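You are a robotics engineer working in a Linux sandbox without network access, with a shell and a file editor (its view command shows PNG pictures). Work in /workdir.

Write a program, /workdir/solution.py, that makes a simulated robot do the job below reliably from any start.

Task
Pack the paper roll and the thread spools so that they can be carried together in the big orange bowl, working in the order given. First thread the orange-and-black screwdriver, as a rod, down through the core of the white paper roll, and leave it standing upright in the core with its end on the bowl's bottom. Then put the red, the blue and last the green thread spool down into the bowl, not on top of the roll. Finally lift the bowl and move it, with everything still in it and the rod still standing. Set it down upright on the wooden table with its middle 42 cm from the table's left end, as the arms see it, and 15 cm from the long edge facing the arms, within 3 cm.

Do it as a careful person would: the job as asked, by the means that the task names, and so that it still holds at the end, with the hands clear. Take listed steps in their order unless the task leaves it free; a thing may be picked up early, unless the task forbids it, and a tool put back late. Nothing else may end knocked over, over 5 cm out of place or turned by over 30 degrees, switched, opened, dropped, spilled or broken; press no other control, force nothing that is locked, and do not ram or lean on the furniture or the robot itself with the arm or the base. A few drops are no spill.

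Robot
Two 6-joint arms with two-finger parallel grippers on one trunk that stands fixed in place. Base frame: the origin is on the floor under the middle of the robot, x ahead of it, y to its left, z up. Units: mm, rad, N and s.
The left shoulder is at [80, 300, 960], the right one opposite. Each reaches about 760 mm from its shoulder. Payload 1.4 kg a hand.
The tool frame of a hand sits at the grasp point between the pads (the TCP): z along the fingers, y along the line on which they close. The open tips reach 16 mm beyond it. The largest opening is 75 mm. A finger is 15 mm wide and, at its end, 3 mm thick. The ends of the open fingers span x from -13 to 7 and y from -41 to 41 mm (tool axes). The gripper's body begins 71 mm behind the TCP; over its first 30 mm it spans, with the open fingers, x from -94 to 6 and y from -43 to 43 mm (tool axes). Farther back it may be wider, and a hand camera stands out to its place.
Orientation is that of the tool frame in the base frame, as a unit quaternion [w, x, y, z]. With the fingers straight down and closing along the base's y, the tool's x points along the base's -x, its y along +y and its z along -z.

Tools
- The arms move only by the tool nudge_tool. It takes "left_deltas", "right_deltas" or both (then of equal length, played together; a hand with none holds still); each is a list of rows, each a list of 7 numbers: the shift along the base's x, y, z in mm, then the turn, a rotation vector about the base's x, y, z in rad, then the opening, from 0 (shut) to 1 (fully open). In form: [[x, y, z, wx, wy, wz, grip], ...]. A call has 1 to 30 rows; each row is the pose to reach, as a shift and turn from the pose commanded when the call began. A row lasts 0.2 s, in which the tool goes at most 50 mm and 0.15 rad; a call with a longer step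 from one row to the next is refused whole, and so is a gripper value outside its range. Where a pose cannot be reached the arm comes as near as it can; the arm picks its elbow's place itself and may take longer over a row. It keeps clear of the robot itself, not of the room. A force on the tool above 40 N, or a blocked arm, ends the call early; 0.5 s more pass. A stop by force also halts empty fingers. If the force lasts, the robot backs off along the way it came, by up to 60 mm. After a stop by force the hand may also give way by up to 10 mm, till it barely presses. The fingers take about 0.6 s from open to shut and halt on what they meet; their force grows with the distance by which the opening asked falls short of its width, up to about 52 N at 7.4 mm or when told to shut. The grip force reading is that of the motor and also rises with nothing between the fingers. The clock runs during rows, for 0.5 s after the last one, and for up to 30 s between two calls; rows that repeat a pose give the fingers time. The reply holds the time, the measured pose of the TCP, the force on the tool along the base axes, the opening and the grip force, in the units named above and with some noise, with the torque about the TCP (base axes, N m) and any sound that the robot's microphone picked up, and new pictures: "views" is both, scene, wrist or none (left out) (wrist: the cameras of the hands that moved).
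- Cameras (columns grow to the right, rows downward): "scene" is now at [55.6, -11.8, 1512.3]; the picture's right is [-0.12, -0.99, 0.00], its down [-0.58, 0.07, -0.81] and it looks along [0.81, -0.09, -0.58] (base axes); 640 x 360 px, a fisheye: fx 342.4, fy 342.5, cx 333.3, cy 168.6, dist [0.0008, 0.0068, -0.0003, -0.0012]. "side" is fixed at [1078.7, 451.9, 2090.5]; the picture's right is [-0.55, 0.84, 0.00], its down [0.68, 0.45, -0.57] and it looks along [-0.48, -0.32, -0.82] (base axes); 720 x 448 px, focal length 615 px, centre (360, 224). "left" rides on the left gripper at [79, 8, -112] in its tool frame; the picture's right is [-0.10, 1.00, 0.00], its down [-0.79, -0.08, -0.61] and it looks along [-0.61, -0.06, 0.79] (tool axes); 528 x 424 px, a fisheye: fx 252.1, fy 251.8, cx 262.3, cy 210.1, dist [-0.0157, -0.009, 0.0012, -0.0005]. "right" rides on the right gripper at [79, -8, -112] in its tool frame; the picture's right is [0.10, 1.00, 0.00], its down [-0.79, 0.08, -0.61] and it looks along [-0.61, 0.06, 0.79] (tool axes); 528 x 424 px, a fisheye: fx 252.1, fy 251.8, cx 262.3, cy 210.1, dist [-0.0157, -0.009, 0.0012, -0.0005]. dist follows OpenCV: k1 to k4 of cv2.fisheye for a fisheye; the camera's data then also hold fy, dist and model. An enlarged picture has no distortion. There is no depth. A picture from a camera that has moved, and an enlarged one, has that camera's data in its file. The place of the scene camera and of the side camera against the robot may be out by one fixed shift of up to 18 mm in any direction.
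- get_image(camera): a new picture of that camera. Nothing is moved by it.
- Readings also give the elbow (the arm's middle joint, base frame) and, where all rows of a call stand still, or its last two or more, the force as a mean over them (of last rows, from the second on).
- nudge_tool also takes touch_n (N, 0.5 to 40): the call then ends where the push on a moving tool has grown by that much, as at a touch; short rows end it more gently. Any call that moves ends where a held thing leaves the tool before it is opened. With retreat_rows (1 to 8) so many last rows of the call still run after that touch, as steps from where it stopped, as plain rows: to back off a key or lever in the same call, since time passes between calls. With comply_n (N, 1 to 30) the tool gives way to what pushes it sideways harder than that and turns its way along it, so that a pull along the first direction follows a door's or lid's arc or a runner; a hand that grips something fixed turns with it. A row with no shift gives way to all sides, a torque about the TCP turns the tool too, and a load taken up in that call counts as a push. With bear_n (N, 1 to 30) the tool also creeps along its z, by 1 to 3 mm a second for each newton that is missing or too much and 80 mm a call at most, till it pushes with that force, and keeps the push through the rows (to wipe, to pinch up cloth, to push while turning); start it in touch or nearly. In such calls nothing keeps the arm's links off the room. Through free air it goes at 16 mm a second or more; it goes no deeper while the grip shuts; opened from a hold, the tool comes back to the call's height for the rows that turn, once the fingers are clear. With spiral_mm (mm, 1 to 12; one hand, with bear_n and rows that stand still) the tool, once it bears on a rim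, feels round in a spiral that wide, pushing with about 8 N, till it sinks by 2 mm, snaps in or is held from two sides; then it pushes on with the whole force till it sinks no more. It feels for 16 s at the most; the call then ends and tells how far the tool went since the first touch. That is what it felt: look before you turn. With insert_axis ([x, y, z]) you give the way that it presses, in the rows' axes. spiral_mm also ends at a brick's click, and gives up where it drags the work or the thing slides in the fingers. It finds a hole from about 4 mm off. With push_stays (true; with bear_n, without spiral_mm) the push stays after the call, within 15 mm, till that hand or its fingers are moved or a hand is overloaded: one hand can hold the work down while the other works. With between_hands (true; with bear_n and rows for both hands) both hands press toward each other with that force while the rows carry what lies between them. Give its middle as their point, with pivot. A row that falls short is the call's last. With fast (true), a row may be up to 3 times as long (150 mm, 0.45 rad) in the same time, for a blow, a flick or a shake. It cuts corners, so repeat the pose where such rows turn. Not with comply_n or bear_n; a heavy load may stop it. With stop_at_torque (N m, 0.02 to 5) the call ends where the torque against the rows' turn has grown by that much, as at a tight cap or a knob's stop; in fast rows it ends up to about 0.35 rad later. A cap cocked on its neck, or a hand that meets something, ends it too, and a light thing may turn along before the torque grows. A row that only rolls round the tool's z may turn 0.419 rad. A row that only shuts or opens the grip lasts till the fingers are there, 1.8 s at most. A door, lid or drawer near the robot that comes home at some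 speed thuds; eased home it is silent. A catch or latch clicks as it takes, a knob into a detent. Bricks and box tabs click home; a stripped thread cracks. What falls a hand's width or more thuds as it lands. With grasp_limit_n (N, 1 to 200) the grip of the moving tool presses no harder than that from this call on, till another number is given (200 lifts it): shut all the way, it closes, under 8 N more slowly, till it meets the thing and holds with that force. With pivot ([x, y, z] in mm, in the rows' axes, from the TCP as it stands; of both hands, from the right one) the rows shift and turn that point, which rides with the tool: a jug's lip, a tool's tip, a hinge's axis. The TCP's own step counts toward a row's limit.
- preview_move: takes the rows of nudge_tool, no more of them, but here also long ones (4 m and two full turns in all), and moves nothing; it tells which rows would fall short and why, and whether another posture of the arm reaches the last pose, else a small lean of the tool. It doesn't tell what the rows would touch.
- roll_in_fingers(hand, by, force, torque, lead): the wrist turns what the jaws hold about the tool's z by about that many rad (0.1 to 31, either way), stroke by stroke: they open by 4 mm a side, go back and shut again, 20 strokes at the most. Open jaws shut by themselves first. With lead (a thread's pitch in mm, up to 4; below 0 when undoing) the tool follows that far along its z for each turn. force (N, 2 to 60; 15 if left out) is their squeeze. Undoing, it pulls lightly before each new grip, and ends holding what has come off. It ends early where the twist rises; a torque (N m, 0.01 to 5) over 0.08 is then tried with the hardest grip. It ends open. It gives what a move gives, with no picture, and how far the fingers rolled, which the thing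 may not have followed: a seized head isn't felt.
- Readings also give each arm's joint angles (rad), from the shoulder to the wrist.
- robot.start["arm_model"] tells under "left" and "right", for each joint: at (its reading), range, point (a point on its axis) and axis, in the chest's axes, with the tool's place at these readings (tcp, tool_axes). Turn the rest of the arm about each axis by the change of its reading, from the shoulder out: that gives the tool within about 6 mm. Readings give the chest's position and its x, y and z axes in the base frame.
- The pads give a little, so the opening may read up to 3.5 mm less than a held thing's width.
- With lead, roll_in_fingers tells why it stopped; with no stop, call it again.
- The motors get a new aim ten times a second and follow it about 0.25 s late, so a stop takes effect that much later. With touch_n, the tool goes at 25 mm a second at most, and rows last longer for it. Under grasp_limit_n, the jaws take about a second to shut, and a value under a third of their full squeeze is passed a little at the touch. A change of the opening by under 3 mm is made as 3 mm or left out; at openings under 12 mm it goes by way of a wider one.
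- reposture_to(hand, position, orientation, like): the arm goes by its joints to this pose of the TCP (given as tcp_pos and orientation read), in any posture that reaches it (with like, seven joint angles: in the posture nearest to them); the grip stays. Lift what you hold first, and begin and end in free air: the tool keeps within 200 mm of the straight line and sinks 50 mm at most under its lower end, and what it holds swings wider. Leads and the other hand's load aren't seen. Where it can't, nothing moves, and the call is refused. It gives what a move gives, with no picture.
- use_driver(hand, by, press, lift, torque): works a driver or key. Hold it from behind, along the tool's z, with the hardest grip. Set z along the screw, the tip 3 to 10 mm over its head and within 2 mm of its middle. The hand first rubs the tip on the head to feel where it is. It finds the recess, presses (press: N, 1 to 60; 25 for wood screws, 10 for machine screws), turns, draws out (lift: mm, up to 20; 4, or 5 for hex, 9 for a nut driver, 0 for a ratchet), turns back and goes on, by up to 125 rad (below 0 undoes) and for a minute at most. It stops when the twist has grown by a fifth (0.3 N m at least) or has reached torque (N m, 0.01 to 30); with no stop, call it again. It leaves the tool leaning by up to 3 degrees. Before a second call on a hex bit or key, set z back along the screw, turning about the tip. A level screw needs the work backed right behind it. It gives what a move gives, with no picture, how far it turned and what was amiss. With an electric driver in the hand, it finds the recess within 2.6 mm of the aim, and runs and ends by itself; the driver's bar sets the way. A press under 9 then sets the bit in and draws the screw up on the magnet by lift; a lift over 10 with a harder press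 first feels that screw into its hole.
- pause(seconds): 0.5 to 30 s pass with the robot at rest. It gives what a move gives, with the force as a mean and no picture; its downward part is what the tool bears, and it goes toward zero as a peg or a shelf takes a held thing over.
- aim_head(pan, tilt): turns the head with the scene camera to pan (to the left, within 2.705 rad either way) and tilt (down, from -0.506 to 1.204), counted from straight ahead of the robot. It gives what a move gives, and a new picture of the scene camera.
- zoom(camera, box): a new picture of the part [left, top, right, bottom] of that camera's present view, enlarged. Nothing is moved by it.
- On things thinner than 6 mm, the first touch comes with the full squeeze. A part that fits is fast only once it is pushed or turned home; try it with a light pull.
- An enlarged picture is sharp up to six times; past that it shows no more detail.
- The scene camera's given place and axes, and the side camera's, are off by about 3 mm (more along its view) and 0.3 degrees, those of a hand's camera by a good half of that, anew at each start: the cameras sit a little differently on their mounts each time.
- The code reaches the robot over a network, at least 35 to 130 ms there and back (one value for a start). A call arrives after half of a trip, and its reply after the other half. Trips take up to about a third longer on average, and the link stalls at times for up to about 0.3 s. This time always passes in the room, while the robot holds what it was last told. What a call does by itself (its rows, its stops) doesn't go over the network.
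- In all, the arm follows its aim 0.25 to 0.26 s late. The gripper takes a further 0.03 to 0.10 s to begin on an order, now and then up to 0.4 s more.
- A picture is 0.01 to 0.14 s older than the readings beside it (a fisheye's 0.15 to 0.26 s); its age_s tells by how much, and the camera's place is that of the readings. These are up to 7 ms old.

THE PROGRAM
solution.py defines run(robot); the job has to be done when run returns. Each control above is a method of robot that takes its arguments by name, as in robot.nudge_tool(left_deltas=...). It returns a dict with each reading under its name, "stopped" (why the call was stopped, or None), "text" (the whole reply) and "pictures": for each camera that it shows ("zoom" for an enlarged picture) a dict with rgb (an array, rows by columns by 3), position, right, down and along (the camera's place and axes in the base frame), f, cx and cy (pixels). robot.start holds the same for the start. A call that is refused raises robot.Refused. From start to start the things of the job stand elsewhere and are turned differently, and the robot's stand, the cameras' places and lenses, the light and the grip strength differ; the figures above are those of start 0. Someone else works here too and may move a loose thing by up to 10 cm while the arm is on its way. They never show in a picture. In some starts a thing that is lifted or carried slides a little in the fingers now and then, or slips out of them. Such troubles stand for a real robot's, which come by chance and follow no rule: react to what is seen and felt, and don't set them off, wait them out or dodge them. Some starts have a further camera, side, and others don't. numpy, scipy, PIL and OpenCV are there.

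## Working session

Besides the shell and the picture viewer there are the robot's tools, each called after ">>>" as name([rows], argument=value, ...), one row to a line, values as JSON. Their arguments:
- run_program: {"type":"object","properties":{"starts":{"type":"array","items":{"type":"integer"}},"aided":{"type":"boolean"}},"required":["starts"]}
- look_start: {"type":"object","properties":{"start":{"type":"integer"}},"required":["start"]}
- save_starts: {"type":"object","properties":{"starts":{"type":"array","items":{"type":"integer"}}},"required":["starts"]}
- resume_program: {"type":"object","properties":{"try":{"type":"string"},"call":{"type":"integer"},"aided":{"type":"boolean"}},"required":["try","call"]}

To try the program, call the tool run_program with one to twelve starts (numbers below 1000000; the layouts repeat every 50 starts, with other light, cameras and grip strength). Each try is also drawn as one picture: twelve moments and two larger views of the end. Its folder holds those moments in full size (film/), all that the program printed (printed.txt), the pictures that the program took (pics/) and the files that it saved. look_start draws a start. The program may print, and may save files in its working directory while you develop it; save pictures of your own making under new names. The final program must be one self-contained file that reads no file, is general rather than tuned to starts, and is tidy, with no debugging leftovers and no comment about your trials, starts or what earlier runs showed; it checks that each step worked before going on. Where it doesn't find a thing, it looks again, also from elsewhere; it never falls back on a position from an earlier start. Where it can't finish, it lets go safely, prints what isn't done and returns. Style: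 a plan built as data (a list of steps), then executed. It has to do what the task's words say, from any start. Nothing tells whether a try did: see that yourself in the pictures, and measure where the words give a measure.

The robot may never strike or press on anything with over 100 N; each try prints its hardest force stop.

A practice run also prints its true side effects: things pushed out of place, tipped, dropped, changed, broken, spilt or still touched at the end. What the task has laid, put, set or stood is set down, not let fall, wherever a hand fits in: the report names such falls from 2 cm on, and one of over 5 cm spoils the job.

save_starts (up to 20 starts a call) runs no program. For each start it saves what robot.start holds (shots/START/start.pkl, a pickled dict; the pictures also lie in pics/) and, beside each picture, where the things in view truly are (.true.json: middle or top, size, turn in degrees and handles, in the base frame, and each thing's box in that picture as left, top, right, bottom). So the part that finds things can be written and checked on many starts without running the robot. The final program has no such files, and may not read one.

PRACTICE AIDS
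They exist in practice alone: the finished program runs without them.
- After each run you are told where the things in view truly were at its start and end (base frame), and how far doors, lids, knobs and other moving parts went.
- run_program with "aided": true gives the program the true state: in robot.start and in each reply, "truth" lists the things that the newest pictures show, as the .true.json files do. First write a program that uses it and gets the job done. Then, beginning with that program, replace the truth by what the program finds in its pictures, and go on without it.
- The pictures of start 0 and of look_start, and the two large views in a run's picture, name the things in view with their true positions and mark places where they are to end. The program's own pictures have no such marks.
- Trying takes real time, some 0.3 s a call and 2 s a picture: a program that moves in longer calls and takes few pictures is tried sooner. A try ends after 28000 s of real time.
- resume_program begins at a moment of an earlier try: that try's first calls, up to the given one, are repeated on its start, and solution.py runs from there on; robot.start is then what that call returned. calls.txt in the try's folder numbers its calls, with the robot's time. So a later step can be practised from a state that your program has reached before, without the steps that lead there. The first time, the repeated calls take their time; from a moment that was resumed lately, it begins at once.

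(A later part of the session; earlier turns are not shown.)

```bash
cd /workdir && ls && wc -l src/*.py && cat dev/build.sh && cat src/e_job.py
```

```text
dev
pics
runs
shots
solution.py
src
src_v0
src_v14
src_v17
src_v18
src_v19
start0
  219 src/a_base.py
  558 src/b_vision.py
  194 src/c_arm.py
  389 src/d_scene.py
  621 src/e_job.py
 1981 total
#!/bin/bash
cd /workdir; cat src/a_base.py src/b_vision.py src/c_arm.py src/d_scene.py src/e_job.py > solution.py
[ "$1" = final ] || cat dev/hook.py >> solution.py
python3 -c "import ast;ast.parse(open('solution.py').read())"; wc -l solution.py
# ---------------------------------------------------------------- moving and looking

HEAD_TILT = 0.9
ROW_SHIFT, ROW_TURN, MOST_ROWS = 36.0, 0.115, 30
HARDEST_LAG = 15.0      # the arms are soft: lagging so far behind, a hand presses with a few newtons


class Rig:
    """The robot's controls, in terms of true poses."""

    def __init__(self, robot):
        self.robot = robot
        self.arms = [Arm(name, robot.start) for name in ("left", "right")]
        self.scene = Scene(self.arms)
        self.head = None

    def call(self, control, **arguments):
        try:
            reply = getattr(self.robot, control)(**arguments)
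        except self.robot.Refused as refusal:
            raise Trouble(f"{control} was refused: {refusal}") from None
        for arm in self.arms:
            arm.read(reply)
        return reply

    def aim_head(self, pan=0.0):
        self.head = View(self.call("aim_head", pan=pan, tilt=HEAD_TILT)["pictures"]["scene"])
        return self.head

    def picture(self, arm=None, around=None, radius=None, of_load=False):
        """From a hand's camera or else the head's; enlarged to what is around a point, if given."""
        camera = arm.name if arm else "scene"
        if around is None:
            view = View(self.call("get_image", camera=camera)["pictures"][camera])
        else:
            lens = arm.lens.taken_from(arm.pose @ arm.seat) if arm else self.head
            half = min(radius * lens.pixels_per_mm(around), lens.size.min() / 2 - 1)
            middle = np.clip(lens.project(around), half + 0.5, lens.size - half - 0.5)
            box = np.r_[middle - half, middle + half].tolist()
            view = View(self.call("zoom", camera=camera, box=box)["pictures"]["zoom"])
        view = arm.true_view(view) if arm else view
        for each in self.arms:
            view = view.hiding(each.parts())
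            if each.load and not of_load:
                view = view.hiding([(each.pose @ each.hold).carry(SHAPES[each.load].skin)])
        return view

    def play(self, paths, speed=ROW_SHIFT):
        """Move the arms together through closely spaced joints."""
        efforts = []
        for arm, path in paths.items():
            poses = forward(arm.base, path)[0]
            steps = poses[:-1].change_to(poses[1:])
            efforts += [norm(steps[:, :3]) / speed, norm(steps[:, 3:]) / min(ROW_TURN, speed / 200)]
        effort = np.r_[0, np.cumsum(np.max(efforts, 0) + 1e-9)]
        phase = np.linspace(0, 1, int(1.5 * effort[-1]) + 2)[1:]
        marks = effort[-1] * np.r_[phase - np.sin(2 * np.pi * phase) / (4 * np.pi), 1]
        rows = {arm: arm.aims(np.transpose([np.interp(marks, effort, joint) for joint in path.T]))
                for arm, path in paths.items()}
        for first in range(0, len(marks), MOST_ROWS):
            part = {arm: poses[first:first + MOST_ROWS] for arm, poses in rows.items()}
            ended_early = self.send(part)
            for arm, poses in part.items():
                miss = arm.read_pose.change_to(poses[-1])
                if norm(miss[:3]) > 45 or (ended_early and norm(miss[:3]) + 200 * norm(miss[3:]) > 25):
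                    raise Trouble(f"the {arm.name} arm fell short of its aim")

    def send(self, rows):
        """Take the arms through poses, given as they read them. Tells whether the call ended early."""
        deltas = {}
        for arm, poses in rows.items():
            changes = arm.command.change_to(poses)
            grips = np.full(len(changes), arm.opening / FULL_OPENING)
            deltas[f"{arm.name}_deltas"] = np.c_[changes, grips].tolist()
        reply = self.call("nudge_tool", **deltas)
        ended_early = reply["stopped"] or "out of reach" in reply["text"]
        for arm, poses in rows.items():
            arm.command = arm.read_pose if ended_early else poses[-1]
        if reply["stopped"]:
            raise Trouble(reply["stopped"])
        return ended_early

    def through(self, arm, stations):
        self.play({arm: np.concatenate([between(a, b, 40) for a, b in zip(stations, stations[1:])])})

    def travel(self, arm, goal):
        """Take an arm round what is in the way, to a pose or to joints."""
        joints = arm.joints_for(goal) if isinstance(goal, Pose) else goal
        if leeway(joints) < 0:
            raise Trouble(f"the {arm.name} arm can't reach there")
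        if abs(joints - arm.joints).max() > 0.04:
            self.through(arm, self.scene.route(arm, joints))

    def straight(self, targets, speed=20.0):
        """Move the tools along straight lines."""
        paths = {arm: arm.joints_for(arm.pose.nudged(between(0, arm.pose.change_to(target), 30)))
                 for arm, target in targets.items()}
        for arm, path in paths.items():
            if leeway(path).min() < min(leeway(path[0]), 0) - 0.1:
                raise Trouble(f"the {arm.name} arm can't reach there")
        self.play(paths, speed)

    def descend(self, ways, short, speed=10.0):
        """Come down in stages, each making up for the lag of the one before, till something bears.

        short is how far above its last pose a hand may be held up.
        """
        def above(index):
            return max(arm.pose.position[2] - way.position[index, 2] for arm, way in ways.items())

        for index in range(min(len(way.position) for way in ways.values())):
            if above(index) > 1.5:
                self.straight({arm: way[index] for arm, way in ways.items()}, speed)
            if np.mean([arm.lag for arm in ways]) > HARDEST_LAG:
                short -= above(-1)
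                self.straight({arm: arm.pose + 0.4 * max(arm.lag, 0) * UP for arm in ways}, speed)
                break
        if short < 0:
            raise Trouble("something is in the way")

    def fingers(self, arms, opening):
        for arm in arms:
            arm.opening = min(opening, FULL_OPENING)
        self.send({arm: arm.command + np.zeros((2, 3)) for arm in arms})

    def park(self):
        for arm in self.arms:
            if not arm.load:
                self.travel(arm, arm.parking)
                arm.command = arm.read_pose


# ---------------------------------------------------------------- the steps

# The wrist's yaw and roll in the pictures from which an arm learns its errors.
CALIBRATION_WRISTS = [(0.0, 0.0), (0.5, 1.5), (-0.6, 0.2), (0.0, -1.5), (0.5, -0.6), (-0.3, 1.0), (0.2, 0.5)]
AIM_NEARER = 10.0       # the bowl is aimed this much nearer to the arms, within the 30 allowed
PLACE_TOLERANCE = 13.0
CARRY_HEIGHT = 34.0
CARRY_STRIDE = 80.0     # the bowl is looked at after each such stretch
MOST_SLIDE = 10.0       # of its wall in the fingers


class Job(Rig):
    """The steps of the plan; each raises Trouble where it fails, and can be tried again."""

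    bowl_lifted = False

    # ---- keeping track of things

    def outlooks(self):
        """Pictures of the table, each with the arm that took it: from the head, then from the hands."""
        table = self.scene.table
        spots = [table.corner + 170 * table.inward + way * table.rightward for way in (250, 800, 520)]
        for spot in spots:
            yield self.picture(around=spot, radius=270), None
        for pan, spot in zip((0.5, -0.5), spots):
            self.aim_head(pan)
            view = self.picture(around=spot, radius=380)
            self.aim_head()
            yield view, None
        for arm, spot in zip(self.arms, spots):
            behind_bowl = self.scene.bowl.position + 100 * (X + arm.side * Y)
            for aim, way in ((spot, X - UP), (behind_bowl, -arm.side * Y - 1.2 * UP)):
                if not arm.load and self.look_from(arm, aim, (300, 380), partial(arm.looks_off, way)):
                    yield self.picture(arm), arm

    def find_on_table(self, name, view, arm):
        """A thing's pose, or None. What a hand's wide picture suggests is checked in an enlarged one."""
        find = (partial(find_spool, colour=name, least=0.5 if arm else 0.63) if name in THREADS
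                else find_rod)
        pose = find(view, self.scene.table, self.scene.bowl)
        if pose and arm:
            middle, radius = (pose.position, 90) if name in THREADS else (pose.at(-50), 140)
            pose = find(self.picture(arm, middle, radius), self.scene.table, self.scene.bowl)
        return pose

    def look_from(self, arm, target, distances, cost, gap=35):
        """Bring a hand's camera to the best place to see a target from, if there is one."""
        joints = self.scene.viewpoints(arm, target, distances, gap)
        if len(joints):
            too_level = 2 * ramp(arm.looks_off(-UP, joints), 2.6, 4)
            self.travel(arm, joints[np.argmin(cost(joints) + too_level + 0.2 * norm(joints - arm.joints))])
        return len(joints) > 0

    def bowl_near(self, guess, reach):
        """Measure the bowl and the roll in it with the head's camera. Tells whether they are there."""
        scene = self.scene
        freedom = spread((100, 100, 0 if scene.table else 20))
        view = self.picture(around=guess.at(55), radius=135 + reach)
        bowl, support = fit_thing(view, guess, scene.bowl_edges, freedom, reach)
        if support < 0.45:
            return False
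        roll, support = fit_thing(view, bowl, roll_edges, spread((10, 10, 0)), 12)
        if support > 0.45:
            scene.packed["roll"] = bowl.inverse @ roll
        scene.bowl = fit_thing(view, bowl, scene.bowl_edges, freedom, 5)[0]
        return True

    def find_bowl(self):
        """Look for the bowl where it was, and then all over the table."""
        scene = self.scene
        height = scene.table.height if scene.table else TABLE_ABOUT
        if scene.bowl and self.bowl_near(Pose(flat(scene.bowl.position) + height * UP), 14):
            return
        for pan in (0.0, 0.5, -0.5):
            view = self.aim_head(pan)
            if pan:
                self.aim_head()
            for guess in bowl_candidates(view, height):
                guess, support = fit_thing(view, guess, filled_bowl_edges(), spread((100, 100, 10)), 40)
                if support > 0.35 and self.bowl_near(Pose(flat(guess.position) + height * UP), 25):
                    return
        raise Trouble("the bowl is not to be seen")

    def look_around(self, wanted=None):
        """With the arms out of the way, find the bowl and what is still to be packed.

        Tells whether the wanted thing is on the table.
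        """
        scene = self.scene
        self.park()
        self.find_bowl()
        if "screwdriver" in scene.packed:
            self.rod_stands()
        missing = {"screwdriver", *THREADS} - set(scene.packed) - {arm.load for arm in self.arms}
        for count, outlook in enumerate(self.outlooks() if missing else (), 1):
            for name in sorted(missing):
                pose = self.find_on_table(name, *outlook)
                if pose:
                    scene.loose[name] = pose
                    missing.remove(name)
            if not missing or (count >= 3 and wanted not in missing):
                break
        scene.push_back_clutter()
        return wanted not in missing

    def sees_bowl(self, arm, reach, least):
        scene = self.scene
        return bool(arm.sight(self.picture(arm), scene.bowl, scene.bowl_edges, spread(0.7), reach, least))

    def sight_bowl(self, arm):
        """Tie a hand to the bowl by a look from its camera."""
        if not self.sees_bowl(arm, 14, 0.45):
            raise Trouble(f"the {arm.name} hand doesn't see the bowl where it should be")

    def calibrate(self, arm):
        """Let an arm learn its errors from looks at the bowl, with its wrist turned in several ways."""
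        bowl, sightings = self.scene.bowl, 0
        arm.forget_errors()
        for wrist in CALIBRATION_WRISTS:
            self.look_from(arm, bowl.at(80), (290, 350), lambda j: norm(j[:, 4:] - wrist), 55)
            sightings += self.sees_bowl(arm, 50 if sightings < 2 else 25, 0.5)
            if sightings == 4:
                break
        self.park()
        self.find_bowl()
        if sightings < 3 or norm(self.scene.bowl.position - bowl.position) > 4:
            raise Trouble(f"the {arm.name} hand doesn't see the bowl where it should be")

    def rod_stands(self, arm=None):
        """Measure the screwdriver in the roll's core. Tells whether it stands there."""
        roll = self.scene.things["roll"]
        rod = find_standing_rod(self.picture(arm, roll.at(150), 100), roll)
        if rod:
            self.scene.packed["screwdriver"] = self.scene.bowl.inverse @ rod
        return rod is not None

    def spool_lies_in_bowl(self, colour, arm, spot):
        """Look into the bowl at a spot. Tells whether there is a spool besides the earlier ones."""
        scene = self.scene
        if not self.look_from(arm, spot, (200, 250, 300), partial(arm.looks_off, -UP)):
            return False
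        self.sight_bowl(arm)
        view = self.picture(arm, scene.bowl.at(60), 130)
        seen = spools_in_gap(view, scene.bowl)
        for name in set(THREADS) & set(scene.packed) - {colour}:
            seen.sort(key=lambda spool: norm(spool.position - scene.things[name].position))
            if seen and norm(flat(seen[0].position - scene.things[name].position)) < 22:
                scene.packed[name] = scene.bowl.inverse @ seen.pop(0)
        if seen:
            scene.packed[colour] = scene.bowl.inverse @ min(seen, key=lambda s: norm(s.position - spot))
        return bool(seen)

    def measure_load(self, arm, views, edges, swings, slides):
        """See how a thing has swung and slid in the fingers. Tells how far it is from what was thought."""
        swing, back, ahead = combinations(swings, slides, slides)
        guesses = arm.pose @ Pose(times(back, X) + times(ahead, UP), turn(Y, swing)) @ arm.hold
        likeliest = max(guesses, key=lambda guess: sum(likeness(view, guess, edges, 6) for view in views))
        kept, changed = (fit_in_views(views, guess, edges, spread(5, 0.06), 6)
                         for guess in (arm.pose @ arm.hold, likeliest))
        thing, support = changed if changed[1] > kept[1] + 0.1 else kept
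        if support < 0.33:
            raise Trouble("it doesn't show in the fingers")
        skin = SHAPES[arm.load].skin
        before, arm.hold = arm.hold, arm.pose.inverse @ thing
        return norm(arm.hold.carry(skin) - before.carry(skin)).max()

    # ---- taking and leaving things

    def check_hold(self, arm):
        if not arm.holds:
            raise Trouble(f"it is not in the {arm.name} hand")

    def take(self, name, taking):
        """Take a thing, correcting the grasp by close looks."""
        scene, arm, grasp = self.scene, taking.arm, taking.pose
        thing = scene.loose[name]
        hold = grasp.inverse @ thing
        edges, radius, least = (spool_edges, 60, 0.5) if name in THREADS else (rod_edges, 110, 0.35)
        in_bowl = thing.position[2] > scene.table.height + 30
        doubt = spread(3, 0.04) if in_bowl else spread((4, 4, 1), (0, 0, 0.06 * (thing.lean > 0.5)))
        arm.opening = taking.opening
        scene.tried.append(grasp)
        self.travel(arm, way_down(arm, grasp, HOVER))
        for reach, gaps in ((14, [30.0]), (6, [16.0, 6.0, 0.0])):
            thing = arm.sight(self.picture(arm, thing.position, radius), thing, edges, doubt, reach, least)
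            if not thing:
                raise Trouble("it is no longer where it was")
            scene.loose[name], grasp = thing, thing @ hold.inverse
            self.descend({arm: way_down(arm, grasp, gaps)}, 6)
        self.fingers([arm], 0)
        arm.load, arm.hold, arm.grasp = name, pinched(arm.pose.inverse @ scene.loose.pop(name)), arm.pose
        self.check_hold(arm)
        width = arm.width
        self.straight({arm: backed_off(arm, arm.pose, (ROLL_TOP + 10 if in_bowl else HOVER) * UP)})
        if abs(arm.width - width) > 2.5:
            raise Trouble("it has slid in the fingers")
        scene.tried.clear()

    def release(self, arms, opening):
        """Open the fingers a little and draw them up and away."""
        for arm in arms:
            arm.load = None
        self.fingers(arms, opening)
        self.straight({arm: way_down(arm, arm.pose, HOVER) for arm in arms}, 12)

    def lay_down(self, arm, pose):
        """Put what the hand holds down, with the tool at that pose."""
        self.travel(arm, backed_off(arm, pose, HOVER * UP))
        self.check_hold(arm)
        self.descend({arm: backed_off(arm, pose, times([25, 10, 3, -1], UP))}, HOVER)
        self.scene.loose[arm.load] = arm.pose @ arm.hold
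        self.release([arm], arm.width + 18)

    def recover(self):
        """After trouble: get the hands clear, and put back what they still hold."""
        scene = self.scene
        for arm in self.arms:
            if arm.load and not arm.holds:
                arm.load = None
                self.fingers([arm], RIM_OPENING)
        if self.carriers:
            self.put_bowl_down(flat(self.held_bowl().position) + scene.table.height * UP)
        for arm in self.arms if scene.table else ():
            for _ in range(3):
                if scene.clearance(arm, arm.joints, laden=True) < 12:
                    self.straight({arm: way_down(arm, arm.pose, 40)}, 12)
        for arm in sorted(self.arms, key=lambda arm: bool(arm.load)) if scene.table else ():
            if arm.load:
                self.lay_down(arm, arm.grasp)
            self.travel(arm, arm.parking)

    def let_go(self):
        """As a last resort, lower what is still held onto whatever is below it and open the fingers."""
        for arm in self.arms:
            if arm.load:
                lowest = (arm.pose @ arm.hold).carry(SHAPES[arm.load].skin)[:, 2].min()
                depths = np.arange(0, max(lowest - self.scene.table.height, 0) + 8, 8)
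                hands = self.carriers or [arm]
                ways = {hand: backed_off(hand, hand.pose, times(-depths, UP)) for hand in hands}
                self.descend(ways, np.inf, 5)
                self.release(hands, arm.width + 18)

    # ---- the steps

    def survey(self):
        scene = self.scene
        for arm in self.arms:
            if arm.pose.position[2] < TABLE_ABOUT + 100:
                above = flat(arm.pose.position) + (TABLE_ABOUT + 125) * UP
                self.straight({arm: Pose(above, turn(Y, -0.2) @ arm.pose.axes)}, 30)
            if scene.table:
                self.travel(arm, arm.parking)
            else:
                self.through(arm, [arm.joints, arm.parking])
        self.find_bowl()
        table, strength = find_table(self.aim_head(), scene.bowl.position)
        if strength < 0.012:
            raise Trouble("the table's edges are not to be seen")
        scene.table = table
        self.look_around()
        for arm in self.arms:
            self.calibrate(arm)

    def thread_rod(self):
        for _ in range(3):
            self.find_rod()
            if "screwdriver" in self.scene.packed:
                break
            taking = rod_taking(self.scene)
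            self.take("screwdriver", taking)
            if not taking.laying:
                self.insert_rod(taking.arm)
                break
            self.lay_down(taking.arm, taking.laying)
        self.park()
        self.find_bowl()
        self.check_rod()

    def find_rod(self):
        """Look for the screwdriver on the table, then in the core, then elsewhere in the bowl."""
        scene = self.scene
        if self.look_around("screwdriver"):
            return
        scene.loose.pop("screwdriver", None)
        self.park()
        if self.rod_stands():
            return
        views = [self.picture(None, scene.bowl.at(90), 200)]
        for arm in self.arms:
            if self.look_from(arm, scene.bowl.at(90), (280, 330), partial(arm.looks_off, -UP), 90):
                self.sight_bowl(arm)
                views.append(self.picture(arm, scene.bowl.at(90), 200))
                self.park()
        rod = find_fallen_rod(views, scene.table, scene.bowl)
        if not rod:
            raise Trouble("the screwdriver is not to be seen")
        scene.loose["screwdriver"] = rod

    def check_rod(self):
        """Make sure that the screwdriver stands in the core, by a closer look if need be."""
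        if self.rod_stands():
            return
        for arm in self.arms:
            self.face_rod(arm)
            stands = self.rod_stands(arm)
            self.park()
            if stands:
                return
        self.scene.packed.pop("screwdriver", None)
        raise Trouble("the screwdriver doesn't stand in the core")

    def face_rod(self, arm):
        """Bring a hand's camera to where it sees the bowl and what is above the roll."""
        self.look_from(arm, self.scene.bowl.at(135), (280, 330), lambda j: abs(j[:, 4:]).sum(1), 50)
        self.sight_bowl(arm)

    def insert_rod(self, arm):
        scene = self.scene
        watcher, = (other for other in self.arms if other is not arm)
        for _ in range(3):
            (direction, leans), cost = threading(scene, arm, arm.hold)
            if not np.isfinite(cost):
                raise Trouble("the hand can't reach the core as it holds the screwdriver")
            self.travel(arm, threading_poses(scene, arm.hold, direction, leans[0], THREADING_DEPTHS[0]))
            self.check_hold(arm)
            self.face_rod(watcher)
            middle = (arm.pose @ arm.hold).at(-65)
            views = [self.picture(camera, middle, 150, of_load=True) for camera in (None, watcher)]
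            if self.measure_load(arm, views, rod_edges, np.linspace(-0.45, 0.45, 19), (-10, 0, 10)) < 15:
                break
        way = threading_poses(scene, arm.hold, direction, leans[1:], THREADING_DEPTHS[1:])
        self.descend({arm: way}, 20)
        self.check_hold(arm)
        self.sight_bowl(watcher)
        scene.packed["screwdriver"] = scene.bowl.inverse @ arm.pose @ arm.hold
        arm.load = None
        self.fingers([arm], FULL_OPENING)
        self.straight({arm: arm.pose + -70 * unit(flat(arm.pose.axis)) + 15 * UP})

    def pack_spool(self, colour):
        scene = self.scene
        looks = []
        if self.look_around(colour) and colour not in scene.packed:
            taking = spool_taking(scene, colour)
            self.take(colour, taking)
            looks.append((taking.arm, self.put_in_gap(taking.arm)))
        looks += [(arm, scene.bowl.at(GAP_STANDING) + GAP_RADIUS * heading(around * arm.side))
                  for around in (2.4, 1.2) for arm in self.arms]
        for arm, spot in looks:
            if self.spool_lies_in_bowl(colour, arm, spot):
                scene.loose.pop(colour, None)
                return
            self.travel(arm, arm.parking)
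        released = scene.packed.pop(colour, None)
        if not released or self.look_around(colour):
            raise Trouble(f"the {colour} spool is not in the bowl")
        print(f"The {colour} spool doesn't show well, but it was let go in the bowl and is not on the table.")
        scene.packed[colour] = released

    def put_in_gap(self, arm):
        """Put the spool down between the roll and the bowl's wall. Tells where."""
        scene, colour = self.scene, arm.load
        for _ in range(3):
            self.travel(arm, spool_placing(scene, arm)[0])
            self.check_hold(arm)
            self.sight_bowl(arm)
            view = self.picture(arm, (arm.pose @ arm.hold).position, 50, of_load=True)
            if self.measure_load(arm, [view], spool_edges, np.linspace(-0.6, 0.6, 9), (-7, 0, 7)) < 5:
                break
        way = spool_placing(scene, arm)
        self.travel(arm, way[0])
        self.descend({arm: way[1:]}, 16)
        self.check_hold(arm)
        spool = scene.bowl.inverse @ arm.pose @ arm.hold
        scene.packed[colour] = Pose(GAP_RADIUS * unit(flat(spool.position)) + GAP_STANDING * UP, spool.axes)
        arm.load = None
        self.fingers([arm], arm.width + RELEASE_PLAY)
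        self.straight({arm: way[2]}, 10)
        self.straight({arm: way[0]})
        return scene.things[colour].position

    def carry_bowl(self, from_left_end, from_front_edge):
        scene, table = self.scene, self.scene.table
        goal = table.corner + from_left_end * table.rightward
        goal += (from_front_edge - AIM_NEARER) * table.inward
        self.look_around()
        if not self.bowl_lifted or norm(scene.bowl.position - goal) > PLACE_TOLERANCE:
            self.take_bowl(goal)
            self.lift_bowl()
            for left in range(int(norm(goal - scene.bowl.position) / CARRY_STRIDE) + 1, 0, -1):
                way = flat(goal - scene.bowl.position)
                self.move_bowl(goal - way + way / left + CARRY_HEIGHT * UP, 14)
            self.put_bowl_down(goal)
            self.look_around()
        if norm(scene.bowl.position - goal) > PLACE_TOLERANCE:
            raise Trouble("the bowl is not at its place")
        self.check_rod()

    def take_bowl(self, goal):
        """Take the bowl by its rim with both hands."""
        scene = self.scene
        holds = dict(zip(self.arms, rim_grasps(scene, goal - scene.bowl.position)))
        for arm, hold in holds.items():
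            arm.opening = RIM_OPENING
            self.travel(arm, way_down(arm, scene.bowl @ hold, HOVER))
        for arm in self.arms:
            self.sight_bowl(arm)
        ways = {arm: way_down(arm, scene.bowl @ hold, [40, 22, 8, 0]) for arm, hold in holds.items()}
        self.descend(ways, 6)
        self.fingers(self.arms, 0)
        for arm in self.arms:
            arm.load, arm.hold, arm.grasp = "bowl", arm.pose.inverse @ scene.bowl, arm.pose
        for arm in self.arms:
            self.check_hold(arm)

    def lift_bowl(self):
        scene = self.scene
        for _ in range(3):
            self.move_bowl(flat(scene.bowl.position) + (scene.table.height + CARRY_HEIGHT) * UP, 8)
            if scene.bowl.position[2] > scene.table.height + 0.6 * CARRY_HEIGHT:
                self.bowl_lifted = True
                return
        raise Trouble("the bowl doesn't come off the table")

    @property
    def carriers(self):
        return [arm for arm in self.arms if arm.load == "bowl"]

    def held_bowl(self):
        """The bowl's pose as the hands tell it."""
        poses = [arm.pose @ arm.hold for arm in self.carriers]
        return poses[0].nudged(poses[0].change_to(poses[-1]) / 2)

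    def hands_for(self, place):
        """The hands' poses, placed to each other as they took the bowl, that have it at a place."""
        moved = np.mean([arm.pose.position - arm.grasp.position for arm in self.carriers], 0)
        return {arm: arm.grasp + (moved + place - self.held_bowl().position) for arm in self.carriers}

    def move_bowl(self, place, speed):
        """Move the held bowl, and see how it then hangs in the fingers."""
        scene = self.scene
        self.straight(self.hands_for(place), speed)
        view = self.picture(None, self.held_bowl().at(55), 160, of_load=True)
        bowl, support = fit_thing(view, self.held_bowl(), scene.bowl_edges, spread(6, (0.1, 0.1, 0)), 20)
        if support < 0.35:
            raise Trouble("the bowl doesn't show in the fingers")
        scene.bowl = bowl
        for arm in self.arms:
            arm.hold = arm.pose.inverse @ bowl
        for arm in self.arms:
            self.check_hold(arm)
            risen = arm.hold.inverse.position[2] - (arm.grasp.position[2] - scene.table.height)
            if risen > MOST_SLIDE or bowl.lean > 0.1:
                raise Trouble("the bowl has slid in the fingers")

    def put_bowl_down(self, place):
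        ways = {arm: pose + times([16, 7, 1, -4], UP) for arm, pose in self.hands_for(place).items()}
        self.descend(ways, np.inf, 5)
        self.scene.bowl = Pose(flat(self.held_bowl().position) + place[2] * UP)
        self.release(self.carriers, RIM_OPENING)

    def perform(self, step):
        """Do a step of the plan, recovering from trouble between the tries. Tells whether it is done."""
        action = partial(getattr(self, step["do"]), **step["with"])
        for _ in range(ATTEMPTS):
            if succeeds(action, step["says"]):
                return True
            if not any(succeeds(self.recover, "get clear") for _ in range(3)):
                break
        return False


def succeeds(action, says):
    try:
        action()
    except (Trouble, np.linalg.LinAlgError) as trouble:
        print(f"{says}: {trouble}")
        return False
    return True


def run(robot):
    job = Job(robot)
    for index, step in enumerate(PLAN):
        if not job.perform(step):
            succeeds(job.let_go, "let go")
            print("Not done:", "; ".join(left["says"] for left in PLAN[index:]))
            return
    print("Done.")
```

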